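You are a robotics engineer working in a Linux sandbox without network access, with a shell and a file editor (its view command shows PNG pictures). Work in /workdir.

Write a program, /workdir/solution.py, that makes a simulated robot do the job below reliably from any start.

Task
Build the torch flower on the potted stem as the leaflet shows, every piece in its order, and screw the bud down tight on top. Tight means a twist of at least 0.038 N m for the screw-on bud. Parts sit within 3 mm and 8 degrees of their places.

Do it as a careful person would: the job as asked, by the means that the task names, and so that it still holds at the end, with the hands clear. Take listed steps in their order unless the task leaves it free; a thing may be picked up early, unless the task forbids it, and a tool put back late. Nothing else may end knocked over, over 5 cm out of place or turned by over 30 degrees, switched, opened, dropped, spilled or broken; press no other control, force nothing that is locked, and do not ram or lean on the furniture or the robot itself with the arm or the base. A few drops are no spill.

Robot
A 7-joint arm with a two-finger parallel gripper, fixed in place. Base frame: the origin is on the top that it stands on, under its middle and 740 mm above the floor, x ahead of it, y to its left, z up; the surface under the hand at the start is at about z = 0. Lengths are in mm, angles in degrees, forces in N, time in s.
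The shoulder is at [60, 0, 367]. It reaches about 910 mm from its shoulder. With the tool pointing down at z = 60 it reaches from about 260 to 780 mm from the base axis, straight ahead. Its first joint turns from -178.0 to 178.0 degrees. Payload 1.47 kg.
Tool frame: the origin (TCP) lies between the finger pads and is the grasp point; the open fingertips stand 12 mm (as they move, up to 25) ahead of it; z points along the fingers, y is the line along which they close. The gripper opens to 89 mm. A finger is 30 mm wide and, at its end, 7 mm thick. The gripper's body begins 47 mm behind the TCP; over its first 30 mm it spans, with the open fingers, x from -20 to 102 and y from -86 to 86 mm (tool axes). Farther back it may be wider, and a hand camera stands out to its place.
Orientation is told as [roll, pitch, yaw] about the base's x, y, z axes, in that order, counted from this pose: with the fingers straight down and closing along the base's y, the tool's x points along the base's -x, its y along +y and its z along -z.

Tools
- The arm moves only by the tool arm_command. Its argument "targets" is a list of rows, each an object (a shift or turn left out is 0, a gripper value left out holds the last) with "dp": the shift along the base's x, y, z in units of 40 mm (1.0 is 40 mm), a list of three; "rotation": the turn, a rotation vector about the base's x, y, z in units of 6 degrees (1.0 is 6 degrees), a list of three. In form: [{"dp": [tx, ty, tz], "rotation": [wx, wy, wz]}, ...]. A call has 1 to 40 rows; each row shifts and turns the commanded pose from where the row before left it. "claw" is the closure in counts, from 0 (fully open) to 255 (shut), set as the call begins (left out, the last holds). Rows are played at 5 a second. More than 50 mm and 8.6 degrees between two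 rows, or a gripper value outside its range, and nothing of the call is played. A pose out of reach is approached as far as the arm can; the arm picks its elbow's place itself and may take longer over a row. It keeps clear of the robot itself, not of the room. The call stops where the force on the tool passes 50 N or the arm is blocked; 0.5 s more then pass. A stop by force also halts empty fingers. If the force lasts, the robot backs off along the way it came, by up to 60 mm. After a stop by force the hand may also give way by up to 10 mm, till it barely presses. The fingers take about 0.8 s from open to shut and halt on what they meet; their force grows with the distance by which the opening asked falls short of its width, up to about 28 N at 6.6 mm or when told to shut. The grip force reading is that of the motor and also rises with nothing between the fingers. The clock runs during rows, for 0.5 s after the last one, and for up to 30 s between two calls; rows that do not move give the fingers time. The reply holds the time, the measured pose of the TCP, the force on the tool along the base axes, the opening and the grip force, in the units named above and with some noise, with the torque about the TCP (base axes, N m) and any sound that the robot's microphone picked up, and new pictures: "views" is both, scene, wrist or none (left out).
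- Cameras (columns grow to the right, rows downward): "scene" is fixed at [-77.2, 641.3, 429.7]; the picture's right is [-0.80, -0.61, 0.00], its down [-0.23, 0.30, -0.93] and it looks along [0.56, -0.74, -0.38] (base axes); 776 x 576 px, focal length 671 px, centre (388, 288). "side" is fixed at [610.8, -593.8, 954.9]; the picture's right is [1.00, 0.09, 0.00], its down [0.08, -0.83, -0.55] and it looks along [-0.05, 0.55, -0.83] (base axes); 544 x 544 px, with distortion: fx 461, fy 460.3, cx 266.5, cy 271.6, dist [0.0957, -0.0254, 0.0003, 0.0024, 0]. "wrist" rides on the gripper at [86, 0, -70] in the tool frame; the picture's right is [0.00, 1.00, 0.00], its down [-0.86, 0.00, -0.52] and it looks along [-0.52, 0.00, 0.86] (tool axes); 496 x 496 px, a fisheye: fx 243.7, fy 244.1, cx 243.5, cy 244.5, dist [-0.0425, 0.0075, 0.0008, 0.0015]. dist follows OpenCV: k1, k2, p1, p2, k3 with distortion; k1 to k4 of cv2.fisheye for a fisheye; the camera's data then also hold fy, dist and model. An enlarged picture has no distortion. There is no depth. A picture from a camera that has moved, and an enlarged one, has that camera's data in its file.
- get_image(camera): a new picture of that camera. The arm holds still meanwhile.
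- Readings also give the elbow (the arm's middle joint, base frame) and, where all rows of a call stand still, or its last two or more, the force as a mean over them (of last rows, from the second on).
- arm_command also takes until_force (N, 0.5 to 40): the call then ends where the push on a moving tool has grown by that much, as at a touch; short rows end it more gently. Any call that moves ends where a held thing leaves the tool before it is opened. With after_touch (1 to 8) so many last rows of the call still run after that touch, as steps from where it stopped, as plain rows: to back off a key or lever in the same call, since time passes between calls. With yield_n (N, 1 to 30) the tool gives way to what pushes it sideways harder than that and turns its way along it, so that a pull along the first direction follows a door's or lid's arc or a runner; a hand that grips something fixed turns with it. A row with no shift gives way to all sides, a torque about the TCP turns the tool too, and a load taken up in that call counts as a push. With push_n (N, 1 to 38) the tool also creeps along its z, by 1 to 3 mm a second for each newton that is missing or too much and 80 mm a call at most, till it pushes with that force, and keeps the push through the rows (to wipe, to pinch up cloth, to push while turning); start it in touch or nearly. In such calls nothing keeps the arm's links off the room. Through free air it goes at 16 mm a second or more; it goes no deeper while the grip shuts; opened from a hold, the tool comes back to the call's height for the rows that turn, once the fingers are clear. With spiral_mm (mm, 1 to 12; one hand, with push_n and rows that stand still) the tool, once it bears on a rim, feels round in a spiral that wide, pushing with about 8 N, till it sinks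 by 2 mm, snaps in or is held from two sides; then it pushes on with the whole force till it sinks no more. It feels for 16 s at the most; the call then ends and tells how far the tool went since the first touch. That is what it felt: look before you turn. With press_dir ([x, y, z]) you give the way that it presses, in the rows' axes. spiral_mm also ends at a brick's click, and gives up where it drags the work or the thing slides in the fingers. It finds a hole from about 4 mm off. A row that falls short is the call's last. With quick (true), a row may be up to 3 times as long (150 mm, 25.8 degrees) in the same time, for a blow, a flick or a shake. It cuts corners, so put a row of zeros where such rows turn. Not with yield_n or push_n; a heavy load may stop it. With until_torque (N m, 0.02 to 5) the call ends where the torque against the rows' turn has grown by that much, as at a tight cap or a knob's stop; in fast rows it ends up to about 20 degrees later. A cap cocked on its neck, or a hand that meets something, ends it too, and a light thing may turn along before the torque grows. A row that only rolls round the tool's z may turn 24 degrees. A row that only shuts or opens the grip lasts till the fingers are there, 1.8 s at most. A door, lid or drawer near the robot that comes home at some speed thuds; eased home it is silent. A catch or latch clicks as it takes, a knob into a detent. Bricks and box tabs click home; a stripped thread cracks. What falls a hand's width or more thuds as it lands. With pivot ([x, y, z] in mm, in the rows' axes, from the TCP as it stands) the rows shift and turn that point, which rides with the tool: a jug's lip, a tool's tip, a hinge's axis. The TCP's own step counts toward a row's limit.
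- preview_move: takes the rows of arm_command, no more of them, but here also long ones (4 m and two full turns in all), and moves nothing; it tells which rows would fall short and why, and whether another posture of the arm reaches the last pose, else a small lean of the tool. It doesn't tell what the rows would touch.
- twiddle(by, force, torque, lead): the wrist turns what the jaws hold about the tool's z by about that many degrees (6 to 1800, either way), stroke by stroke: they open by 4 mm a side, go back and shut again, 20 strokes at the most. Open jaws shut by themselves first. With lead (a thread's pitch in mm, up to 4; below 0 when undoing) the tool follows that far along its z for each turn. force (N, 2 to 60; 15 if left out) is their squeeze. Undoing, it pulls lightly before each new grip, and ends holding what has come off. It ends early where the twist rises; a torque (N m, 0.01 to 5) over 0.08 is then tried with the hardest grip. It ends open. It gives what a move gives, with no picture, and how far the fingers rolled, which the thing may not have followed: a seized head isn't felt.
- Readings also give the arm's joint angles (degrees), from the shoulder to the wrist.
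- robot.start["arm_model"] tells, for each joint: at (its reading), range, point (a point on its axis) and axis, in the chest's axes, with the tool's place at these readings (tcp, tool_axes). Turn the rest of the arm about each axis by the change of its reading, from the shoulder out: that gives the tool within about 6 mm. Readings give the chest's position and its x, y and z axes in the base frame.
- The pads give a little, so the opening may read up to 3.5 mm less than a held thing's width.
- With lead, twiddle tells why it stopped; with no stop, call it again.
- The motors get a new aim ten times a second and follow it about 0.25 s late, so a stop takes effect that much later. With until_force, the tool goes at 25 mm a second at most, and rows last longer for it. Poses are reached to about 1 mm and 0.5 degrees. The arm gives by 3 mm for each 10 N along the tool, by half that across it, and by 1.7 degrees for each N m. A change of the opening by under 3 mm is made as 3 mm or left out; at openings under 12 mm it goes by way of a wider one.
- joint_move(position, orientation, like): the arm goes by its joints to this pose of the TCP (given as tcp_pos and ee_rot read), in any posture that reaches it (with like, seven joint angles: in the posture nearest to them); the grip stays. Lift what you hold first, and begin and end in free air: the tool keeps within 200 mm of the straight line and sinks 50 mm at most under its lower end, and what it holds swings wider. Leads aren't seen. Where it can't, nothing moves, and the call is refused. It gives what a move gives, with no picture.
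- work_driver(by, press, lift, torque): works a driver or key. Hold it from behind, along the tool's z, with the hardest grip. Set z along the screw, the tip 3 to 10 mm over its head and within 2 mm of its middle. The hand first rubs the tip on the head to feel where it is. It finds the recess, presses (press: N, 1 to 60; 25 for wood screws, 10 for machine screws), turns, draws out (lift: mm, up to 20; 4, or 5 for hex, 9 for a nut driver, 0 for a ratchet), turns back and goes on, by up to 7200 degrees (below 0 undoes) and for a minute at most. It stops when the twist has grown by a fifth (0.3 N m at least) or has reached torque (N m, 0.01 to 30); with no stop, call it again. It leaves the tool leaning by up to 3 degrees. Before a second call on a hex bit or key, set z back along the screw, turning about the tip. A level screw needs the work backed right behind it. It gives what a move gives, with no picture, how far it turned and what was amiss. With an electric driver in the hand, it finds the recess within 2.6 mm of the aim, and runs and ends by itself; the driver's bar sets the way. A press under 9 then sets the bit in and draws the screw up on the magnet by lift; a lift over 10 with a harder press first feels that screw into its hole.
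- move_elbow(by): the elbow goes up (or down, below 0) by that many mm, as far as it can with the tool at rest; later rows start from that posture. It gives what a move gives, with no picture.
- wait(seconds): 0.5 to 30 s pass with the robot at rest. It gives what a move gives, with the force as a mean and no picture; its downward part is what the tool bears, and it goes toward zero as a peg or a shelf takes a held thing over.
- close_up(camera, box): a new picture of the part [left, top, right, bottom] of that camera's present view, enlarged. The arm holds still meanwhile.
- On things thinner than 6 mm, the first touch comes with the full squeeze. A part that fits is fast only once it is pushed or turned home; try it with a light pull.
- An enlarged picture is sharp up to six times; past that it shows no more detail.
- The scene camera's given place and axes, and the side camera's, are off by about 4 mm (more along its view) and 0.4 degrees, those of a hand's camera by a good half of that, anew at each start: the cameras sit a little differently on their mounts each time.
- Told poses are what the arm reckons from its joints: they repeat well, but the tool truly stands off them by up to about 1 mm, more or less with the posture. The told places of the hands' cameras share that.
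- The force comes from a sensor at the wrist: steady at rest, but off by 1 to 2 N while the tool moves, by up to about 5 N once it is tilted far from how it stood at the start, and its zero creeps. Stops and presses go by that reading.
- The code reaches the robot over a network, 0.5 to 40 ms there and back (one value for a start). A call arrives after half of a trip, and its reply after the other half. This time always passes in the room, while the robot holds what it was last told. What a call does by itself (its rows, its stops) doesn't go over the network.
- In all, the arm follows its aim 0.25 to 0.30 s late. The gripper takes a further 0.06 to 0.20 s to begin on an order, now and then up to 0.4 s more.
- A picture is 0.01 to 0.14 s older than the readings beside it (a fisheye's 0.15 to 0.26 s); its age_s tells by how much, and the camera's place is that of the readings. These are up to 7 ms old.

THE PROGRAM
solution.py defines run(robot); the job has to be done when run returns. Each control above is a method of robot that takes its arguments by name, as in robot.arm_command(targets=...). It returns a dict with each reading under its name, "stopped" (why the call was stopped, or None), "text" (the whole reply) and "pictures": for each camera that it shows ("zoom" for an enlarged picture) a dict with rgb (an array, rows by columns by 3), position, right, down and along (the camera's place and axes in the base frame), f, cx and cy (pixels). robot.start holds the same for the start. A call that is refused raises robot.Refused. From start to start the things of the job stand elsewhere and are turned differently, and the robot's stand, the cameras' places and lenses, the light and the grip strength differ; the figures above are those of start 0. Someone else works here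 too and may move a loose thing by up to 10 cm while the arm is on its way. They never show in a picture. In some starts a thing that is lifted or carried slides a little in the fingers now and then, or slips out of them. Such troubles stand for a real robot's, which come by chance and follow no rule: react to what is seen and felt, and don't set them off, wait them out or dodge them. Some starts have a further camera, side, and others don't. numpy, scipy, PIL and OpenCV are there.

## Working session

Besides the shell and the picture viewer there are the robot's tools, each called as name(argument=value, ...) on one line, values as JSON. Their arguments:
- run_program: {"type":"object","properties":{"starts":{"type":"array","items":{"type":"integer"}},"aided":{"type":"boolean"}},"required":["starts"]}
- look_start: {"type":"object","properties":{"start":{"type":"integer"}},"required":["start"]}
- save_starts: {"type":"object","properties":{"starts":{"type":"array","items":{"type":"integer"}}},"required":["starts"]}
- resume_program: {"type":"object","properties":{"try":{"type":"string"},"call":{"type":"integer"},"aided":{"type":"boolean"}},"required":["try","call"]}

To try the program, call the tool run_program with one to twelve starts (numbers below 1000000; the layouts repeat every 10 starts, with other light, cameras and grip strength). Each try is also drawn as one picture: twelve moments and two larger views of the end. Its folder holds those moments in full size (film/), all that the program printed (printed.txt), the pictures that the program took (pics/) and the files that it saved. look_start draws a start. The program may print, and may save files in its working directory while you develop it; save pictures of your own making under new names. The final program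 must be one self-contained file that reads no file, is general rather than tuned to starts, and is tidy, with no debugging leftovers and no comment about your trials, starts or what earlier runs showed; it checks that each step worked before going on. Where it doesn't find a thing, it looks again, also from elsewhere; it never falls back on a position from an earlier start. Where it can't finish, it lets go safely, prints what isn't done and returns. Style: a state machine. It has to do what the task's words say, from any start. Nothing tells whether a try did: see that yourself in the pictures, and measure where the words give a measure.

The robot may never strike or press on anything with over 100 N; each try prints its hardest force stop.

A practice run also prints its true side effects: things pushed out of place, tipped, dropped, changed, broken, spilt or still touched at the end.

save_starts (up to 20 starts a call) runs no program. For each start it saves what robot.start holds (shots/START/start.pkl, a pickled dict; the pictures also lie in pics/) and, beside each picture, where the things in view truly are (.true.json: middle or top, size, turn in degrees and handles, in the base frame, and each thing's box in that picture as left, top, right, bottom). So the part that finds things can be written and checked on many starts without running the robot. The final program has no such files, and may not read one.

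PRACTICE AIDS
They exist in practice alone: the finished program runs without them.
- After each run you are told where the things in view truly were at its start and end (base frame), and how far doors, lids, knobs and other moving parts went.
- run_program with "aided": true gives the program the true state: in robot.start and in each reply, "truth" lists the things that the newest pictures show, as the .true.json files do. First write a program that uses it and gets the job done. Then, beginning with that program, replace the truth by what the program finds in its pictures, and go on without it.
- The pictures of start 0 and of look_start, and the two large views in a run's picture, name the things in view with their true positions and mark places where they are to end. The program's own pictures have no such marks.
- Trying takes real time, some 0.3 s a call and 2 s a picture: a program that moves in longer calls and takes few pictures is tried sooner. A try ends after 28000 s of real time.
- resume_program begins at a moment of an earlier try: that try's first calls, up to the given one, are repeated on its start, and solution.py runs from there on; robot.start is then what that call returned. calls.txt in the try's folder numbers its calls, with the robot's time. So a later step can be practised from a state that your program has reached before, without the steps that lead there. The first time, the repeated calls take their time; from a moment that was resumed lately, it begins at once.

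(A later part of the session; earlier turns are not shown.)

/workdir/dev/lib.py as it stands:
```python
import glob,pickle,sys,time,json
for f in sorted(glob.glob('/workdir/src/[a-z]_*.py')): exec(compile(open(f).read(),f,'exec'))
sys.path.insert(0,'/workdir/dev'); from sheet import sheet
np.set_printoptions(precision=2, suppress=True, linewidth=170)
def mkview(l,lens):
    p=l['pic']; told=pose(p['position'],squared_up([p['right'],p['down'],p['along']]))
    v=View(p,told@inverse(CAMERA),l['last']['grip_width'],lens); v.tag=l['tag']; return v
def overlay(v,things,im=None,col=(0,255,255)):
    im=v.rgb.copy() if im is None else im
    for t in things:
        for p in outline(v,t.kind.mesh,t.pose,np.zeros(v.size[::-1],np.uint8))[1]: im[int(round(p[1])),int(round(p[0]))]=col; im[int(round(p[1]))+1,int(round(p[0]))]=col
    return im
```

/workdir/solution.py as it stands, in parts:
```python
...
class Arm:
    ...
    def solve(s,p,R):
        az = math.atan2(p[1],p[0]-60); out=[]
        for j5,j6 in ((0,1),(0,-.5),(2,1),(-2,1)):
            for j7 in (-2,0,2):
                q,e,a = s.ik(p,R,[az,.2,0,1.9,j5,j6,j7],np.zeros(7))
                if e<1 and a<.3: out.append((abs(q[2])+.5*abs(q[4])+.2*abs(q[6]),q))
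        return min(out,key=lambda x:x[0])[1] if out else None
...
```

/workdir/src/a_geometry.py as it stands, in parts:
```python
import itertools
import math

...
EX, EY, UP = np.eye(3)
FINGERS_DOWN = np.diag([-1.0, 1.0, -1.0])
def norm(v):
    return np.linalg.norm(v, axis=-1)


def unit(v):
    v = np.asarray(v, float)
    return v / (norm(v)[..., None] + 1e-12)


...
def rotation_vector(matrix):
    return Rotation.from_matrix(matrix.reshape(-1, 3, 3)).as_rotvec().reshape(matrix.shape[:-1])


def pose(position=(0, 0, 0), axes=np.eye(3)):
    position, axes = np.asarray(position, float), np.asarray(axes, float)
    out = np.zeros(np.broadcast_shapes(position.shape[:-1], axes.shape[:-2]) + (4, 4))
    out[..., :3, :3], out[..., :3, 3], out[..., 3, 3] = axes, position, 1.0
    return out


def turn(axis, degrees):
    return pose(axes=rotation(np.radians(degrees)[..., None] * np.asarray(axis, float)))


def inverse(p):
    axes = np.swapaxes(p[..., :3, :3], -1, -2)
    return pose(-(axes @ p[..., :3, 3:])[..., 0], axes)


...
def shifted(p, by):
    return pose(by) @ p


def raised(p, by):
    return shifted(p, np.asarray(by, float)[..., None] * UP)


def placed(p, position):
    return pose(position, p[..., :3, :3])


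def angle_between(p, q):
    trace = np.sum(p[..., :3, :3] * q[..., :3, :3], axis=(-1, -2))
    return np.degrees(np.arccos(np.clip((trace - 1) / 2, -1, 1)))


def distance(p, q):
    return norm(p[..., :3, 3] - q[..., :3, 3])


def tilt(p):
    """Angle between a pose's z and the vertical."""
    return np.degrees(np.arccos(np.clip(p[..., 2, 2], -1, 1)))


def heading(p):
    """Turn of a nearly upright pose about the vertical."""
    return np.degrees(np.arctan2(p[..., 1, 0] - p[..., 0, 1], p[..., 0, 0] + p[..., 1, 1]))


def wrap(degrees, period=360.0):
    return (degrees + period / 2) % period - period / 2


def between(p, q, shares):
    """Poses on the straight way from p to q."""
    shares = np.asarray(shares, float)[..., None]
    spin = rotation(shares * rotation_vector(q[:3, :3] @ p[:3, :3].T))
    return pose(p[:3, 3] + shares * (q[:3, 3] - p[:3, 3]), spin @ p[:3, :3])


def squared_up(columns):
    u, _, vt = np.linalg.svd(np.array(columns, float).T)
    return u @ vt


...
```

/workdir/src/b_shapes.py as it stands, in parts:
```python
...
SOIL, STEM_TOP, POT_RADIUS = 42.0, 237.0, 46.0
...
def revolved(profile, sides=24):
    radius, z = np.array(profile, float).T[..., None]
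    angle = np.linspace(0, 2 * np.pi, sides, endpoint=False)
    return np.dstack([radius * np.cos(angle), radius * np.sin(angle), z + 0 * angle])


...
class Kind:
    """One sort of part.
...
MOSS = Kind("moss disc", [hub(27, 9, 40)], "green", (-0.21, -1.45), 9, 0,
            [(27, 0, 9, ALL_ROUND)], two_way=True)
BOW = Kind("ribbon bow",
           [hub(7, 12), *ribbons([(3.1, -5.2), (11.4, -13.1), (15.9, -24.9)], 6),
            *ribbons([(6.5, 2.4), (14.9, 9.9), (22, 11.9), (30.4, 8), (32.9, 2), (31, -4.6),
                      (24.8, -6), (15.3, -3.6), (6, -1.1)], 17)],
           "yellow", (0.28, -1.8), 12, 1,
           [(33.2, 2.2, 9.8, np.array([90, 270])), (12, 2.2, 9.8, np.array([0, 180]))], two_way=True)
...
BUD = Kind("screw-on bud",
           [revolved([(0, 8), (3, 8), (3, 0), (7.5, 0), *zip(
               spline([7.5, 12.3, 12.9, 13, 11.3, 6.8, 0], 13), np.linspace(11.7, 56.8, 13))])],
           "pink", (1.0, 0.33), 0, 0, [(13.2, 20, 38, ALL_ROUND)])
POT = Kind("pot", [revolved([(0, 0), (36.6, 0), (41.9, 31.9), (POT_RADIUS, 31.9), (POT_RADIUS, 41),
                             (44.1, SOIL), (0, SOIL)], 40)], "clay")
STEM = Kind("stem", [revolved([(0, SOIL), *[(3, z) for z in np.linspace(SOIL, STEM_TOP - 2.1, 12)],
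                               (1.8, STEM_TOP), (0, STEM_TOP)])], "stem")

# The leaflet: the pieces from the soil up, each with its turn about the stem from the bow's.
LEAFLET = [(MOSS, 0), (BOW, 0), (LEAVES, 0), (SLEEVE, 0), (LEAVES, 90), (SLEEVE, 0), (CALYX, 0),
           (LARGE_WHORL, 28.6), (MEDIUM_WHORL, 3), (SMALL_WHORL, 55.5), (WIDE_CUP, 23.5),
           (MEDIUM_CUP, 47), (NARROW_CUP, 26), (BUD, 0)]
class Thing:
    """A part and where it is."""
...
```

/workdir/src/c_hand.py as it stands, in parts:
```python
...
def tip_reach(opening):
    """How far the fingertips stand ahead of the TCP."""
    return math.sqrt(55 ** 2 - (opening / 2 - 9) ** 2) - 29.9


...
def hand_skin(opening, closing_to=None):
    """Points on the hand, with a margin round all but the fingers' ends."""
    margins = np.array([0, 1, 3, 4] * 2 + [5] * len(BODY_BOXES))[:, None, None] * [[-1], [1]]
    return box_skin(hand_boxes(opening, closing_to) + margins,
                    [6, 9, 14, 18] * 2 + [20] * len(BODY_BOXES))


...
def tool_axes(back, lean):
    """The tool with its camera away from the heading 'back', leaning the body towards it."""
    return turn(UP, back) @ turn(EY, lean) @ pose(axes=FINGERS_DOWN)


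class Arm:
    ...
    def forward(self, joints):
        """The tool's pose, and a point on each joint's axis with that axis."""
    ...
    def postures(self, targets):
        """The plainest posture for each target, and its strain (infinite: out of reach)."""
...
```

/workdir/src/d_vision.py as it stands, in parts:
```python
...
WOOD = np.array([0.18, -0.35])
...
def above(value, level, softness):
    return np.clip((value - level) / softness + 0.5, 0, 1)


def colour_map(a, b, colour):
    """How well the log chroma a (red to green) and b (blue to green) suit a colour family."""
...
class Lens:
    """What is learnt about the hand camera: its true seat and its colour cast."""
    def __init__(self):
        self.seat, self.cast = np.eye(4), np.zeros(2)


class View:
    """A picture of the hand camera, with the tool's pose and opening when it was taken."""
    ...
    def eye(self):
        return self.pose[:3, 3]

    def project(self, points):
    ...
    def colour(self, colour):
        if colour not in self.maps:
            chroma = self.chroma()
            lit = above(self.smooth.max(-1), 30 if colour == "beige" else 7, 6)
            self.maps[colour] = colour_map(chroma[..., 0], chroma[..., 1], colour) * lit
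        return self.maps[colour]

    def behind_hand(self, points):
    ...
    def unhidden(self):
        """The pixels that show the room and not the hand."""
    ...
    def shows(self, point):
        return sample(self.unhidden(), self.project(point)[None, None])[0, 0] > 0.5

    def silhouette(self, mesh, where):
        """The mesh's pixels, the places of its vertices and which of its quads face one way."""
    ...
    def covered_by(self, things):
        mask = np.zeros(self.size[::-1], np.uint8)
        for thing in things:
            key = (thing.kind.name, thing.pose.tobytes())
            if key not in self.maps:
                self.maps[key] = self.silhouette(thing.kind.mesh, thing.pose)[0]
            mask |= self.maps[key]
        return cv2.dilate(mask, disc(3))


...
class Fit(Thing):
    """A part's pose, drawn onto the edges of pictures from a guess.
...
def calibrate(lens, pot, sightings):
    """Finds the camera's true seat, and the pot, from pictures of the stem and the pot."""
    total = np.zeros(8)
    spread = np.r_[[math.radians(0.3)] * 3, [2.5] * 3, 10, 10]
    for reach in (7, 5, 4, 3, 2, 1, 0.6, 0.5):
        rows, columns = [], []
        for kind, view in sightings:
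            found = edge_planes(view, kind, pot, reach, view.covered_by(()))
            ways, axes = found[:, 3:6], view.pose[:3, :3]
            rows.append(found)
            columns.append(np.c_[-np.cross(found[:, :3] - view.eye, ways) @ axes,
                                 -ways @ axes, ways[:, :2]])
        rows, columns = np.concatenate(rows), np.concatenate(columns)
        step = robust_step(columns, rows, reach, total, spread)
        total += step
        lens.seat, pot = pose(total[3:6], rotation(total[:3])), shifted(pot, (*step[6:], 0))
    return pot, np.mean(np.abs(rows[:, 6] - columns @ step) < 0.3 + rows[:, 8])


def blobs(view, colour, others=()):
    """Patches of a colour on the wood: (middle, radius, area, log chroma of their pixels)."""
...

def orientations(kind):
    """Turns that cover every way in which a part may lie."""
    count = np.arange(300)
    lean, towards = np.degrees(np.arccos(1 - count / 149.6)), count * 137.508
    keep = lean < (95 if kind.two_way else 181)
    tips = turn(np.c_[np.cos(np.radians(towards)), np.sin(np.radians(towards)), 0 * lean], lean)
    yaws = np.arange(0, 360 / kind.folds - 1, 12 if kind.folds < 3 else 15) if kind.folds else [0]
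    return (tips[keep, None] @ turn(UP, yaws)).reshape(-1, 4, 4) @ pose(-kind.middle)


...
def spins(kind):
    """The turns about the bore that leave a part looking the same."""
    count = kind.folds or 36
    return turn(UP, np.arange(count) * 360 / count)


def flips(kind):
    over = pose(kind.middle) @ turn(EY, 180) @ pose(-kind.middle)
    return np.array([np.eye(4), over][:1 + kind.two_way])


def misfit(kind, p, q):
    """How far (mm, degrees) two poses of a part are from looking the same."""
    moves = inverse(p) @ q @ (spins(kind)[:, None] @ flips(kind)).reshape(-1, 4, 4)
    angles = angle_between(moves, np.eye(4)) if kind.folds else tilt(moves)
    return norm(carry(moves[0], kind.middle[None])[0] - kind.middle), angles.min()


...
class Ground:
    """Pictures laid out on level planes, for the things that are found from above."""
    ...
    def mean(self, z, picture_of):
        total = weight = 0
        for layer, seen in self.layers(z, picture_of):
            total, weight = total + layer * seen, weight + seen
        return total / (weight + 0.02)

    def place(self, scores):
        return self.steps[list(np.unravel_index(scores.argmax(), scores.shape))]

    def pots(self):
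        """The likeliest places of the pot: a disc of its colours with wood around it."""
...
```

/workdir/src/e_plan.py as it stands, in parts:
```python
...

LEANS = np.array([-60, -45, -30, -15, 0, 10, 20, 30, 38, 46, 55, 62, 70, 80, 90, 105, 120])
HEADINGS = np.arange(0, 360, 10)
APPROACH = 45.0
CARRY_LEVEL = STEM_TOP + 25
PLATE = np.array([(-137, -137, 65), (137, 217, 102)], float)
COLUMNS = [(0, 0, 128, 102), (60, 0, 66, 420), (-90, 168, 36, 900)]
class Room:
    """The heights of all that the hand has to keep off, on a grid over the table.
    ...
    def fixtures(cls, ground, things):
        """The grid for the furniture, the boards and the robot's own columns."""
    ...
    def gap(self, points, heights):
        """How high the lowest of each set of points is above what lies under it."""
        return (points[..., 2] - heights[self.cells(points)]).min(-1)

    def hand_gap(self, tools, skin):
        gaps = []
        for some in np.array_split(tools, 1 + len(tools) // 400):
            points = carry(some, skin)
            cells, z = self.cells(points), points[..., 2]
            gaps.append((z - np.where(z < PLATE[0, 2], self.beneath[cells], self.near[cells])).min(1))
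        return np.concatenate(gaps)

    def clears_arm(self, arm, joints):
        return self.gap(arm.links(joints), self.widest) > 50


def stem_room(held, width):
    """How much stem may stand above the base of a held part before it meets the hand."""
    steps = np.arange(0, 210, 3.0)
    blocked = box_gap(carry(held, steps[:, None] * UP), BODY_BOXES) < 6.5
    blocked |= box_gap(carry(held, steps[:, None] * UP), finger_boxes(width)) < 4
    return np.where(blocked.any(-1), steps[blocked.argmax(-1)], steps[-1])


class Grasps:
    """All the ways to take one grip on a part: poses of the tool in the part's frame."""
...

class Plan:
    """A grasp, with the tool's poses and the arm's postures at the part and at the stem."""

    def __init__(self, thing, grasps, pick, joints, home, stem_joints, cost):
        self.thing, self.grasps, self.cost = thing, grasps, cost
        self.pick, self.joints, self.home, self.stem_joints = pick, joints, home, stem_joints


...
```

```bash
cd /workdir; python3 - <<'EOF'
s=open('src/e_plan.py').read()
a=s.index('class Plan:')
s=s[:a]+'''def backed_off(tools):
    return tools @ pose((0, 0, -APPROACH))


def aloft(tools, points):
    """The tools raised till their points pass over the stem, and drawn away from the arm's base."""
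    rise = np.maximum(CARRY_LEVEL - carry(tools, points)[..., 2].min(-1), 0)
    outward = (tools[..., :3, 3] - BASE) * (1, 1, 0)
    return raised(shifted(tools, unit(outward) * np.maximum(290 - norm(outward), 0)[..., None]), rise)


def under_plate(points):
    return ((points > PLATE[0] - (4, 4, 99)) & (points < PLATE[1] + 4)).all(-1).any(-1)


def postures_between(arm, lows, highs, room):
    """Postures at both ends of straight ways, and the worst strain along them."""
    joints, strain = arm.postures(lows)
    strain = np.where(room.clears_arm(arm, joints), strain, np.inf)
    for share in (0.33, 0.67, 1):
        lower = joints
        joints, reached = arm.solve(lows + share * (highs - lows), lower, 14)
        smooth = np.abs(joints - lower).max(-1) < 0.9
        strain = np.where(reached & smooth, np.maximum(strain, arm.strain(joints)), np.inf)
    return joints, strain


@dataclasses.dataclass
class Plan:
    """A grasp: the tool's poses at the part and at its seat, and the arm's postures over them."""
    cost: float
    thing: Thing
    grasps: Grasps
    pick: np.ndarray
    over_pick: np.ndarray
    home: np.ndarray
    over_home: np.ndarray


class Planner:
    """Finds the best way to bring a part to any of its seats on the stem.

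    room holds all but the part itself; stack_room also leaves out the stem.
    tried are poses of the tool that have not worked.
    """

    def __init__(self, arm, seats, room, stack_room, tried, on_stem):
        self.arm, self.seats, self.room, self.stack_room = arm, seats, room, stack_room
        self.tried, self.on_stem = tried, on_stem
        self.level, self.fall_cost = seats[0, 2, 3], 0.04 if len(seats) > 9 else 0.12
        tools = placed(tool_axes(HEADINGS[:, None], LEANS), seats[0, :3, 3] + 22 * UP)
        self.joints, self.strain = postures_between(
            arm, tools, raised(tools, CARRY_LEVEL - self.level), stack_room)

    def best(self, thing):
        starts = thing.pose @ flips(thing.kind)[:1 if self.on_stem else 2]
        best = None
        for start, grasps in itertools.product(starts, grasps_of(thing.kind)):
            costs, homes, over_homes = self.weigh(thing.kind, start, grasps)
            order = np.argsort(costs)[:np.isfinite(costs).sum()]
            for batch in np.array_split(order, 1 + len(order) // 1000):
                if not len(batch) or (best and costs[batch[0]] + 0.5 > best.cost):
                    break
                for i, more, joints in self.feasible(Thing(thing.kind, start), grasps, batch, homes):
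                    if not best or costs[i] + more < best.cost:
                        best = Plan(costs[i] + more, Thing(thing.kind, start), grasps,
                                    start @ grasps.poses[i], joints, homes[i], over_homes[i])
        return best

    def drops(self, grasps):
        return np.maximum(0, STEM_TOP - self.level - grasps.stem_room)

    def weigh(self, kind, start, grasps):
        """Each grasp's cost before obstacles, with its best pose and posture at the stem."""
        sideways = grasps.poses[:, :3, 1] @ np.swapaxes(self.seats[:, :3, :3], 1, 2)
        backs = np.round(np.degrees(np.arctan2(-sideways[..., 0], sideways[..., 1])) / 10)
        backs, leans = backs.astype(int) % 36, np.searchsorted(LEANS, grasps.leans)
        seat = self.strain[backs, leans].argmin(0)
        cells = backs[seat, np.arange(len(seat))], leans
        picks, drops = start @ grasps.poses, self.drops(grasps)
        costs = (self.strain[cells] + 22 / grasps.contact + self.fall_cost * drops + (drops > 3)
                 + ((180 - tilt(picks)) / 50) ** 2 + (picks[:, 2, 1] / 0.26) ** 2
                 + (grasps.leans / 90) ** 2 + (grasps.leans < -10) * (6 if kind is BUD else 1))
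        costs[(tilt(picks) < 100) | (drops > (0 if self.on_stem else STEM_TOP - self.level - 3))] = np.inf
        for failed in self.tried:
            costs += 8 * np.exp(-(angle_between(picks, failed) / 35) ** 2) * (distance(picks, failed) < 50)
        return costs, self.seats[seat] @ grasps.poses, self.joints[cells]

    def feasible(self, thing, grasps, batch, homes):
        """Those of a batch that the room and the arm allow, with their added cost and posture."""
        picks = thing.pose @ grasps.poses[batch]
        gaps = self.room.hand_gap(picks, grasps.skin)
        free = np.flatnonzero(gaps > 0.6)
        ways = np.round(picks[free, :3, 1:3].reshape(-1, 6) * 8)
        alike = np.unique(np.c_[ways, gaps[free] > 1.8], axis=0, return_index=True)[1]
        batch, picks, gaps = batch[free[alike]], picks[free[alike]], gaps[free[alike]]
        if not len(batch):
            return []
        hovers = backed_off(picks)
        highs = aloft(hovers, grasps.skin)
        joints, costs = postures_between(self.arm, picks, highs, self.room)
        for share in (0, 0.25, 0.5, 0.75):
            points = carry(hovers + share * (highs - hovers), grasps.skin)
            costs[self.room.gap(points, self.room.near) < 2] = np.inf
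        costs[under_plate(thing.points[::5] + (hovers - picks)[:, None, :3, 3])] = np.inf
        short = 0.6 - self.stack_room.hand_gap(
            raised(homes[batch], self.drops(grasps)[batch]), grasps.skin)
        costs[short > (0 if self.on_stem else 60)] = np.inf
        costs += 1.2 / gaps + self.fall_cost * np.maximum(short, 0)
        return [option for option in zip(batch, costs, joints) if option[1] < np.inf]
'''
s=s.replace('''def backed_off(''','''@functools.cache
def grasps_of(kind):
    return [Grasps(kind, *grip) for grip in kind.grips]


def backed_off(''',1)
s=s.replace("LEANS = np.array([-60, -45, -30, -15,","LEANS = np.array([-60, -45, -36, -28, -15,").replace("PLATE = np.array","BASE = np.array([60.0, 0, 0])\nPLATE = np.array")
open('src/e_plan.py','w').write(s)
s=open('src/a_geometry.py').read()
s=s.replace("import itertools\n","import dataclasses\nimport enum\nimport functools\nimport itertools\n")
open('src/a_geometry.py','w').write(s)
s=open('src/b_shapes.py').read()
a=s.index('STEM = Kind('); b=s.index('# The leaflet:')
s=s[:a]+'''

def stem_above(low):
    shaft = [(3, z) for z in np.linspace(low, STEM_TOP - 2.1, 12)]
    return Kind("stem", [revolved([(0, low), *shaft, (1.8, STEM_TOP), (0, STEM_TOP)])], "stem")


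STEM = stem_above(SOIL)

'''+s[b:]
open('src/b_shapes.py','w').write(s)
EOF
cat > src/f_robot.py <<'EOF'


# ---------------------------------------------------------------------------------------------
# Moving and looking.
# ---------------------------------------------------------------------------------------------

class Slipped(Exception):
    """What the hand held is no longer in it."""


class Blocked(Exception):
    """The tool did not get to where it was sent."""


class Hand:
    """The robot's controls, in terms of poses of the tool."""

    def __init__(self, robot):
        self.robot, self.reading, self.arm = robot, robot.start, Arm(robot.start)
        self.lens, self.bias, self.held_width = Lens(), np.zeros(3), None
        self.fisheye = self.view(robot.start["pictures"]["wrist"])
        self.aim = self.tool

    @property
    def tool(self):
        axes = Rotation.from_euler("xyz", self.reading["ee_rot"], degrees=True).as_matrix()
        return pose(self.reading["tcp_pos"] + self.bias, axes @ FINGERS_DOWN)

    @property
    def joints(self):
        return np.radians(self.reading["joint angles"])

    @property
    def opening(self):
        return self.reading["grip_width"]

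    def command(self, control, aim, **arguments):
        """Runs a control that should end at aim; tells whether it did."""
        reply = getattr(self.robot, control)(**arguments)
        self.reading = {**self.reading, **reply}
        there = (not reply["stopped"] and distance(aim, self.tool) < 3
                 and angle_between(aim, self.tool) < 2)
        self.aim = aim if there else self.tool
        if self.held_width and self.opening < 0.5 * self.held_width:
            self.held_width = None
            raise Slipped
        return there

    def follow(self, legs, rest=0, **arguments):
        """Goes straight through legs of (pose, mm per row); tells whether it got to the end."""
        rows, aims = [], [self.aim]
        for target, step in legs:
            shift = target[:3, 3] - aims[-1][:3, 3]
            spin = np.degrees(rotation_vector(target[:3, :3] @ aims[-1][:3, :3].T))
            count = max(1, math.ceil(max(norm(shift) / step, norm(spin) / 7)))
            rows += [{"dp": (shift / count / 40).tolist(), "rotation": (spin / count / 6).tolist()}] * count
            aims += list(between(aims[-1], target, np.arange(1, count + 1) / count))
        rows, aims = rows + [{}] * rest, aims[1:] + aims[-1:] * rest
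        return all(self.command("arm_command", aims[i:i + 40][-1], targets=rows[i:i + 40], **arguments)
                   for i in range(0, len(rows), 40))

    def move(self, *targets, step=35, rest=0):
        if not self.follow([(target, step) for target in targets], rest):
            raise Blocked

    def settle(self, target):
        """Goes to a pose and takes out what the arm falls short of it."""
        self.move(target, rest=1)
        if distance(target, self.tool) > 0.35:
            self.move(shifted(target, target[:3, 3] - self.tool[:3, 3]), rest=1)

    def feel(self, legs, force=4.0):
        """Follows legs till something pushes back; tells whether something did."""
        return not self.follow(legs, until_force=force)

    def open(self, opening):
        self.held_width = None
        claw = round(float(np.clip(255 * (1 - opening / WIDEST), 0, 255)))
        self.command("arm_command", self.aim, targets=[{}], claw=claw)

    def grip(self, width):
        """Shuts the fingers; tells whether they hold something about that wide."""
        self.open(0)
        if 0.72 * width - 2 < self.opening < 1.1 * width + 3:
            self.held_width = self.opening
        return self.held_width is not None

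    def travel(self, target, like, room, load=np.zeros((0, 3))):
        """Goes up, across over the stem and down to a pose, with the arm's posture near like."""
        points = np.concatenate([hand_skin(self.opening)[::2], load])
        high = aloft(target, points)
        if distance(aloft(self.aim, points), self.aim) > 3:
            self.move(aloft(self.aim, points))
        last, reached = self.arm.solve(high, like)
        if not reached:
            raise Blocked
        for joints in self.stages(self.joints, last, points, room, 3):
            self.swing(joints)
        self.move(high, target, rest=1)

    def stages(self, first, last, points, room, depth):
        """Postures on the way from first to last, so close that the tool keeps to a free course."""
        path = np.linspace(first, last, 15)
        tools = self.arm.forward(path)[0]
        places = tools[:, :3, 3]
        plain = (norm(places - np.linspace(places[0], places[-1], 15)).max() < 120
                 and places[:, 2].min() > places[[0, -1], 2].min() - 15
                 and places[:, 2].max() < places[[0, -1], 2].max() + 25
                 and room.gap(carry(tools[2:-2], points), room.wide).min() > 8
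                 and room.clears_arm(self.arm, path[2:-2]).all())
        if plain or not depth:
            return [last]
        outward = (places[7] - BASE) * (1, 1, 0)
        radius = np.clip(norm((places[[0, -1]] - BASE)[:, :2]).mean(), 390, 470)
        middle = placed(tools[7], BASE + radius * unit(outward) + places[[0, -1], 2].mean() * UP)
        joints, reached = self.arm.solve(aloft(middle, points), path[7])
        if not reached:
            return [last]
        return (self.stages(first, joints, points, room, depth - 1)
                + self.stages(joints, last, points, room, depth - 1))

    def swing(self, joints):
        """Goes to a posture by the joints, or else along the course that these would take."""
        target = self.arm.forward(joints)[0]
        orientation = Rotation.from_matrix(target[:3, :3] @ FINGERS_DOWN).as_euler("xyz", degrees=True)
        try:
            there = self.command("joint_move", target, position=(target[:3, 3] - self.bias).tolist(),
                                 orientation=orientation.tolist(), like=np.degrees(joints).tolist())
        except self.robot.Refused:
            count = 2 + int(np.abs(joints - self.joints).max() / 0.1)
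            course = self.arm.forward(np.linspace(self.joints, joints, count)[1:])[0]
            there = self.follow([(tool, 45) for tool in course])
        if not there:
            raise Blocked

    def view(self, picture):
        seat = pose(picture["position"], squared_up([picture[k] for k in ("right", "down", "along")]))
        tool = seat @ inverse(CAMERA)
        self.bias = tool[:3, 3] - self.reading["tcp_pos"]
        return View(picture, tool, self.opening, self.lens)

    def look(self):
        reply = self.robot.get_image(camera="wrist")
        self.reading = {**self.reading, **reply}
        return self.view(reply["pictures"]["wrist"])

    def look_at(self, point, radius):
        """An enlarged picture of the ball of that radius about a point."""
        wide = self.fisheye
        wide.tool = self.tool
        half = np.clip(1.1 * wide.focal[0] * math.asin(min(radius / norm(point - wide.eye), 0.9)), 21, 190)
        middle = np.clip(wide.project(point), half + 1, wide.size - half - 1)
        corner = np.round(middle - half).astype(int)
        reply = self.robot.close_up(camera="wrist", box=[*corner.tolist(), *(corner + int(2 * half)).tolist()])
        self.reading = {**self.reading, **reply}
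        return self.view(reply["pictures"]["zoom"])
EOF
cat > src/g_job.py <<'EOF'


# ---------------------------------------------------------------------------------------------
# The job, as a state machine.
# ---------------------------------------------------------------------------------------------

State = enum.Enum("State", "SURVEY CHOOSE SEARCH REACH PICK CARRY THREAD RELEASE INSPECT ADJUST "
                           "SET_DOWN SCREW RECOVER FINISH GIVE_UP END")

MOST_PLANS, MOST_SURVEYS = 12, 7
YAW_TOLERANCE, HEIGHT_TOLERANCE = 4.0, 2.5
BUD_ENTRY = 5.0
PROBES = np.array([0 * UP, *(1.6 * turn(UP, np.arange(0, 360, 90))[:, :3, 0]),
                   *(3.0 * turn(UP, np.arange(22, 360, 45))[:, :3, 0])])
FIXED_UPRIGHT = (0.01, 0.01, 0.01)


def azimuth(point):
    return math.degrees(math.atan2(point[1] - BASE[1], point[0] - BASE[0]))


def station(bearing, radius=412.0, lean=22.0, height=316.0):
    """A pose from which the hand camera looks down on the table."""
    return pose(BASE) @ turn(UP, bearing) @ pose((radius, 0, height)) @ tool_axes(180, lean)


def upright(where):
    """A nearly upright pose without its tilt."""
    return placed(turn(UP, heading(where)), where[:3, 3])


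class Job:
    def __init__(self, robot):
        self.hand = Hand(robot)
        self.fixed = np.zeros((2 * Ground.COUNT,) * 2, np.float32)
        self.pot, self.loose, self.stack, self.facing = None, [], [], 0.0
        self.plan = self.held = self.last_seen = self.fault = None
        self.tried, self.plans_made, self.surveys, self.adjustments = [], 0, 0, 0

    def run(self):
        state = State.SURVEY
        while state is not State.END:
            try:
                state = getattr(self, state.name.lower())()
            except Slipped:
                state = self.after_slip()
            except (Blocked, self.hand.robot.Refused):
                state = State.END if state in (State.FINISH, State.GIVE_UP) else State.RECOVER

    # What is known -------------------------------------------------------------------------

    @property
    def kind(self):
        return LEAFLET[len(self.stack)][0]

    @property
    def level(self):
        return SOIL + sum(kind.rise for kind, _ in LEAFLET[:len(self.stack)])

    def plant(self, stem=True):
        if self.pot is None:
            return []
        own = [Thing(POT, self.pot)] + [Thing(STEM, self.pot)] * stem
        return own + [Thing(thing.kind, self.pot @ thing.pose) for thing in self.stack]

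    def room(self, without=None, stem=True):
        return Room(self.fixed, self.plant(stem) + [t for t in self.loose if t is not without])

    def seats(self):
        """Every pose on the stem that is right for the piece in turn; the bow sets the facing."""
        kind, yaw = LEAFLET[len(self.stack)]
        level = STEM_TOP - BUD_ENTRY if kind is BUD else self.level
        return raised(self.pot, level) @ turn(UP, self.facing + yaw) @ spins(MOSS if kind is BOW else kind)

    def nearest_seat(self, where):
        seats = self.seats()
        if len(seats) > 9:
            return placed(upright(where), seats[0, :3, 3])
        return seats[angle_between(seats, where).argmin()]

    def go(self, target, like=None):
        if like is None:
            like = self.hand.arm.postures(target[None])[0][0]
        if self.hand.held_width:
            self.hand.travel(target, like, self.room(), carry(self.held, self.kind.points[::9]))
        else:
            self.hand.travel(target, like, self.room())

    def next_piece(self, placed_thing):
        self.stack.append(Thing(placed_thing.kind, inverse(self.pot) @ placed_thing.pose))
        self.tried, self.plans_made, self.adjustments = [], 0, 0
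        return State.CHOOSE

    # Finding things ------------------------------------------------------------------------

    def scan(self, stations, around=None):
        """Wide pictures from the stations, and enlarged ones of what looks like parts."""
        wide, tiles = [], []
        self.hand.open(0)
        for target in stations:
            try:
                self.go(target)
            except Blocked:
                continue
            wide.append(self.hand.look())
            if self.pot is None:
                self.hand.lens.learn_cast(wide)
            known = self.plant() + self.loose
            tiles += [self.hand.look_at(*tile) for tile in worth_enlarging(wide[-1], known, around)]
        return wide, tiles

    def missing(self):
        kinds = [kind for kind, _ in LEAFLET[len(self.stack):]]
        for thing in self.loose:
            kinds.remove(thing.kind)
        return sorted(kinds, key=lambda kind: -kind.extent)

    def take_stock(self, views, around=None):
        for kind in self.missing():
            found = find_part(kind, views, self.plant() + self.loose, around)
            if found:
                self.loose.append(found)

    def survey(self):
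        """Looks over the whole table for the pot, the parts and what is in the way."""
        self.surveys += 1
        if self.surveys > MOST_SURVEYS:
            return self.fail("the pot or a part was not found")
        odd = self.surveys % 2
        bearings = np.arange(105, -106, -35) if odd else np.arange(-88, 89, 35)
        known, self.pot = self.pot, self.pot if self.stack else None
        wide, tiles = self.scan([station(b) if odd else station(b, 440, 14) for b in bearings])
        ground = Ground(wide)
        fits = [Fit(POT, guess, [view for view in tiles + wide if view.shows(guess[:3, 3] + 30 * UP)], 6,
                    (*FIXED_UPRIGHT, 10, 10, 0.01)) for guess in ground.pots()]
        best = max(fits, key=lambda fit: fit.match)
        self.pot = known
        if best.match > 0.5:
            self.pot = pose((*best.pose[:2, 3], 0))
        if self.pot is None:
            return State.SURVEY
        if not self.hand.lens.calibrated:
            self.calibrate([(POT, view) for view in tiles if view.shows(best.middle)])
        self.take_stock(tiles)
        self.fixed = Room.fixtures(ground, self.plant() + self.loose)
        return State.SURVEY if self.missing() and self.surveys == 1 else State.CHOOSE

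    def calibrate(self, sightings):
        """Looks at the stem and the pot from three sides, to learn where the camera sits."""
        self.hand.open(WIDEST)
        tip = self.pot[:3, 3] + STEM_TOP * UP
        for side in (60, 180, 300):
            self.go(placed(tool_axes(azimuth(tip) + side, 0), tip + 45 * UP))
            sightings += [(STEM, self.hand.look_at(tip - 6 * UP, 14)),
                          (POT, self.hand.look_at(self.pot[:3, 3] + SOIL * UP, 55))]
        self.pot = calibrate(self.hand.lens, self.pot, sightings)

    def search(self):
        """Looks from nearby for a part that is not where it was, and then everywhere."""
        around, self.last_seen = self.last_seen, None
        if around is None:
            return State.SURVEY
        radius = norm((around - BASE)[:2])
        reach = np.clip(radius, 340, 520)
        lean = np.clip(24 + (radius - reach) / 12, 8, 40)
        stations = [station(azimuth(around) + side, reach, lean, 290) for side in (-16, 0, 16)]
        self.take_stock(self.scan(stations, around)[1], around)
        return State.CHOOSE

    def lose(self, thing):
        self.loose, self.last_seen = [t for t in self.loose if t is not thing], thing.middle
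        return State.SEARCH

    # Taking a part -------------------------------------------------------------------------

    def choose(self):
        """Plans the grasp of the piece that is next on the leaflet."""
        self.plans_made += 1
        if self.plans_made > MOST_PLANS:
            return self.fail("it could not be put on the stem")
        things = [thing for thing in self.loose if thing.kind is self.kind]
        if not things:
            return State.SEARCH
        plans = [(Planner(self.hand.arm, self.seats(), self.room(thing), self.room(thing, False),
                          self.tried, False).best(thing), thing) for thing in things]
        self.plan, self.chosen = min(plans, key=lambda p: p[0].cost if p[0] else math.inf)
        return State.REACH if self.plan else self.lose(self.chosen)

    def reach(self):
        """Goes near the part and makes sure that it still lies as planned."""
        plan = self.plan
        self.tried.append(plan.pick)
        self.hand.open(plan.grasps.opening)
        self.go(backed_off(plan.pick), plan.over_pick)
        self.tried.pop()
        view = self.hand.look_at(plan.thing.middle, self.kind.extent + 12)
        others = [thing for thing in self.loose if thing is not self.chosen]
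        fit = Fit(self.kind, plan.thing.pose, [view], 4, (2, 2, 3, 2, 2, 0.5), others)
        shift, angle = misfit(self.kind, plan.thing.pose, fit.pose)
        if fit.match < 0.6 or shift > 3.5 or angle > 8:
            return self.lose(self.chosen)
        plan.pick = shifted(plan.pick, fit.middle - plan.thing.middle)
        plan.thing = fit
        return State.PICK

    def take(self, plan):
        """Feels its way onto the part and grips it; leaves it be if that does not go as planned."""
        hand = self.hand
        hand.settle(backed_off(plan.pick))
        goal = shifted(plan.pick, (hand.aim - backed_off(plan.pick))[:3, 3])
        hand.feel([(goal @ pose((0, 0, -9)), 5), (raised(goal, -0.6), 1.5)])
        if distance(hand.tool, plan.pick) < 3.5 and hand.grip(plan.grasps.width):
            self.held = inverse(hand.tool) @ plan.thing.pose
            self.held[1, 3] -= carry(self.held, self.kind.middle[None])[0, 1]
            return True
        self.tried.append(plan.pick)
        hand.open(plan.grasps.opening)
        hand.move(backed_off(plan.pick), step=15)
        return False

    def pick(self):
        hand, plan = self.hand, self.plan
        if not self.take(plan):
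            return self.lose(self.chosen)
        self.loose.remove(self.chosen)
        self.tried.append(plan.pick)
        lifted = raised(hand.tool, 14)
        if hand.feel([(lifted, 4)], 12):
            return State.SET_DOWN
        if under_plate(np.concatenate([plan.thing.points, carry(lifted, plan.grasps.skin)])):
            hand.move(backed_off(lifted), step=15)
        return State.CARRY

    def set_down(self):
        """Lays the part back where it came from, to take it anew."""
        hand, plan = self.hand, self.plan
        if distance(hand.tool, plan.pick) > 30:
            self.go(raised(backed_off(plan.pick), 25), plan.over_pick)
            hand.feel([(raised(plan.pick, 25), 5)])
        hand.feel([(raised(plan.pick, 1), 2)])
        hand.open(plan.grasps.opening)
        hand.move(backed_off(hand.tool), step=15)
        return self.lose(plan.thing)

    # Putting it on the stem ----------------------------------------------------------------

    def see_held(self):
        """Measures how the part lies between the fingers; tells whether it was made out."""
        tool, kind = self.hand.tool, self.kind
        view = self.hand.look_at(Thing(kind, tool @ self.held).middle, kind.extent + 14)
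        best = None
        for swung, slid in itertools.product((0, 14, -14, 30, -30), (0, 6)):
            about = pose((0, 0, tip_reach(self.hand.opening) - 4))
            guess = pose((0, 0, slid)) @ about @ turn(EY, swung) @ inverse(about) @ self.held
            fit = Fit(kind, view.tool @ guess, [view], 4, (2, 6, 6, 2.5, 0.7, 2.5), frame=view.tool)
            best = max(best or fit, fit, key=lambda fit: fit.match)
            if best.match > 0.85:
                break
        self.held = inverse(view.tool) @ best.pose
        return best.match > 0.55

    def home(self):
        """The tool's pose that has the held part on its seat."""
        return self.nearest_seat(self.plan.home @ self.held) @ inverse(self.held)

    def beside(self, tool, side):
        """A pose over the stem, off to one side so that the stem is in plain view."""
        load = carry(self.held, self.kind.points[::9])
        offset = max(np.abs(load[:, 1]).max() + 16, self.hand.opening / 2 + 32)
        high = aloft(tool, np.concatenate([self.plan.grasps.skin, load]))
        return shifted(high, side * offset * tool[:3, 1])

    def carry(self):
        """Brings the part over the stem, and measures both as they stand."""
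        hand = self.hand
        tip = self.pot[:3, 3] + (STEM_TOP - 8) * UP
        self.go(self.beside(self.plan.home, 1), self.plan.over_home)
        views = [hand.look_at(tip, 20)]
        if not self.see_held() or angle_between(self.home(), self.plan.home) > 40:
            return State.SET_DOWN
        hand.move(self.beside(self.home(), -1), rest=1)
        views.append(hand.look_at(tip, 20))
        stem = Fit(stem_above(max(self.level + 2, 190)), self.pot, views, 5, (*FIXED_UPRIGHT, 4, 4, 0.5),
                   [Thing(self.kind, views[0].tool @ self.held)][:0])
        if stem.match < 0.5:
            self.set_down()
            return State.SURVEY
        self.pot, self.tip_level = pose((*stem.pose[:2, 3], 0)), STEM_TOP + stem.pose[2, 3]
        return State.THREAD

    def thread(self):
        """Feels for the stem with the bore, then slides the part down as far as the hand can go."""
        hand = self.hand
        for probe in PROBES:
            home = self.home()
            entry = shifted(raised(home, self.tip_level - self.seats()[0, 2, 3]), probe)
            hand.move(raised(entry, max(5, hand.tool[2, 3] - entry[2, 3])))
            hand.settle(raised(entry, 4))
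            entry = raised(hand.aim, -4)
            if not hand.feel([(raised(entry, -8), 1.2)]) or hand.tool[2, 3] < entry[2, 3] - 3.4:
                break
            hand.move(raised(entry, 8), step=10, rest=1)
            if not self.see_held():
                return State.SET_DOWN
        else:
            return State.SET_DOWN
        if self.kind is not BUD:
            lowest = STEM_TOP - self.level - stem_room(self.held, hand.opening)
            skin = self.plan.grasps.skin
            lowest = max(lowest, 0, 0.5 - self.room(stem=False).hand_gap(home[None], skin)[0])
            end = raised(entry, home[2, 3] + lowest - entry[2, 3])
            hand.feel([(raised(end, min(5, hand.aim[2, 3] - end[2, 3])), 5), (end, 1.2)], 5)
        return State.RELEASE

    def release(self):
        self.hand.open(self.plan.grasps.opening)
        self.last_seen = self.hand.tool[:3, 3]
        self.on_stem = Thing(self.kind, self.nearest_seat(self.hand.tool @ self.held))
        self.hand.move(backed_off(self.hand.aim), step=12)
        return State.INSPECT

    def see_on_stem(self):
        """The piece in turn as it sits on the stem, or None if it is not there."""
        kind, seat, hand = self.kind, self.on_stem.pose, self.hand
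        over = aloft(placed(hand.aim, seat[:3, 3]), hand_skin(hand.opening))
        hand.move(aloft(hand.aim, hand_skin(hand.opening)))
        views = []
        for side in (-1, 1):
            hand.follow([(shifted(over, 60 * side * over[:3, 1]), 35)], 1, claw=0)
            views.append(hand.look_at(self.on_stem.middle, kind.extent + 14))
        period = 360 / kind.folds if kind.folds else 1
        yaws = sorted(np.arange(-period / 2, period / 2, 12) + period / 2 % 12, key=abs) if kind.folds else [0]
        best = None
        for rise, yaw in itertools.product((0, 7), yaws):
            fit = Fit(kind, raised(seat, rise) @ turn(UP, yaw), views, 4, (3, 3, 12, 0.8, 0.8, 3))
            best = max(best or fit, fit, key=lambda fit: fit.match)
            if best.match > 0.8:
                break
        return best if best.match > 0.5 else None

    def inspect(self):
        """Checks that the piece is on the stem, down on the one before and rightly turned."""
        found = self.see_on_stem()
        if found is None:
            return State.SEARCH
        self.on_stem, seat = found, self.nearest_seat(found.pose)
        if self.kind is BUD:
            return State.SCREW
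        wrong = (abs(wrap(heading(found.pose) - heading(seat))) > YAW_TOLERANCE
                 or found.pose[2, 3] - seat[2, 3] > HEIGHT_TOLERANCE)
        if wrong and self.adjustments < 3:
            return State.ADJUST
        if self.kind is BOW:
            self.facing = heading(seat)
        return self.next_piece(Thing(self.kind, placed(upright(found.pose), seat[:3, 3])))

    def adjust(self):
        """Takes the piece again where it sits, and turns it or presses it to its place."""
        hand, seat = self.hand, self.nearest_seat(self.on_stem.pose)
        self.adjustments += 1
        rise = self.on_stem.pose[2, 3] - seat[2, 3]
        thing = Thing(self.kind, placed(upright(self.on_stem.pose),
                                        seat[:3, 3] + rise * (rise > HEIGHT_TOLERANCE) * UP))
        room = self.room(stem=False)
        plan = Planner(hand.arm, seat[None], room, room, self.tried, True).best(thing)
        if plan is None:
            self.adjustments = math.inf
            return State.INSPECT
        self.plan = plan
        hand.open(plan.grasps.opening)
        self.go(backed_off(plan.pick), plan.over_pick)
        if not self.take(plan):
            return State.INSPECT
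        start, error = raised(hand.aim, 1), wrap(heading(seat) - heading(thing.pose))
        axis = pose(seat[:3, 3])
        turned = axis @ turn(UP, np.linspace(0, error, 2 + int(abs(error) / 3))) @ inverse(axis) @ start
        hand.feel([(tool, 3) for tool in turned]
                  + [(raised(turned[-1], seat[2, 3] - thing.pose[2, 3] - 1), 2)], 6)
        return State.RELEASE

    # The bud, and the end ------------------------------------------------------------------

    def screw(self):
        return State.FINISH

    def after_slip(self):
        self.last_seen = self.hand.tool[:3, 3]
        self.hand.open(self.plan.grasps.opening)
        if norm(self.last_seen[:2] - self.pot[:2, 3]) < 40:
            return State.RELEASE
        return State.SEARCH

    def recover(self):
        """After a move that did not get through: puts back what is held, and plans anew."""
        self.plans_made += 1
        if self.plans_made > MOST_PLANS:
            return self.fail("the arm could not get there")
        self.hand.follow([(raised(self.hand.tool, 20), 10)])
        if self.hand.held_width:
            return State.SET_DOWN
        return State.CHOOSE if self.pot is not None else State.SURVEY

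    def fail(self, fault):
        self.fault = fault
        return State.GIVE_UP

    def give_up(self):
        names = ", ".join(kind.name for kind, _ in LEAFLET[len(self.stack):])
        print(f"Not done: {names}. Stopped at the {self.kind.name}: {self.fault}.")
        if self.hand.held_width:
            self.set_down()
        return State.FINISH

    def finish(self):
        """Takes the open hand up and away."""
        self.hand.move(aloft(self.hand.aim, hand_skin(self.hand.opening)))
        self.hand.open(WIDEST)
        return State.END


def run(robot):
    Job(robot).run()
EOF
python3 - <<'EOF'
s=open('/workdir/src/d_vision.py').read()
s=s.replace('''        self.seat, self.cast = np.eye(4), np.zeros(2)
''','''        self.seat, self.cast, self.calibrated = np.eye(4), np.zeros(2), False

    def learn_cast(self, views):
        wood = np.concatenate([view.chroma()[view.colour("wood") * view.unhidden() > 0.5]
                               for view in views])
        if len(wood):
            self.cast = self.cast + np.median(wood, 0) - WOOD
''')
s=s.replace('''        if colour not in self.maps:
            chroma = self.chroma()
            lit = above(self.smooth.max(-1), 30 if colour == "beige" else 7, 6)
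            self.maps[colour] = colour_map(chroma[..., 0], chroma[..., 1], colour) * lit
        return self.maps[colour]
''','''        if self.maps.get(colour, (None,))[0] is not self.lens.cast:
            chroma = self.chroma()
            lit = above(self.smooth.max(-1), 30 if colour == "beige" else 7, 6)
            self.maps[colour] = self.lens.cast, colour_map(*np.moveaxis(chroma, -1, 0), colour) * lit
        return self.maps[colour][1]
''')
s=s.replace('''            if key not in self.maps:
                self.maps[key] = self.silhouette(thing.kind.mesh, thing.pose)[0]
            mask |= self.maps[key]
''','''            if key not in self.maps:
                self.maps[key] = np.flatnonzero(self.silhouette(thing.kind.mesh, thing.pose)[0])
            mask.flat[self.maps[key]] = 1
''')
s=s.replace('''    return pot, np.mean(np.abs(rows[:, 6] - columns @ step) < 0.3 + rows[:, 8])
''','''    lens.calibrated = True
    return pot
''')
s=s.replace('''def orientations(kind):''','''def worth_enlarging(view, known, around):
    """Balls (middle, radius) that hold the patches which may be parts or the pot."""
    sizes = {"green": (0, 200), "yellow": (0, 70), "pink": (0, 250), "beige": (11, 45), "pot": (35, 90)}
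    patches = [(*middle, colour != "beige") for colour, (least, most) in sizes.items()
               for middle, radius, _, _ in blobs(view, colour, known if colour != "pot" else ())
               if least < radius < most and norm((middle - view.eye)[:2]) < 520
               and (around is None or norm((middle - around)[:2]) < 220)]
    patches, tiles = np.array(patches).reshape(-1, 4), []
    while len(patches) and len(tiles) < 6:
        together = norm(patches[:, None, :3] - patches[:, :3]) < 100
        group = together[(together @ (0.4 + patches[:, 3])).argmax()]
        middle = (patches[group, :3].min(0) + patches[group, :3].max(0)) / 2
        tiles.append((middle, norm(patches[group, :3] - middle).max() + 70))
        patches = patches[~group]
    return tiles


def orientations(kind):''')
open('/workdir/src/d_vision.py','w').write(s)
EOF
cat > dev/dbg.py <<'EOF'


# ======================= development logging =======================
import pickle, time, traceback
np.set_printoptions(precision=1, suppress=True, linewidth=200)
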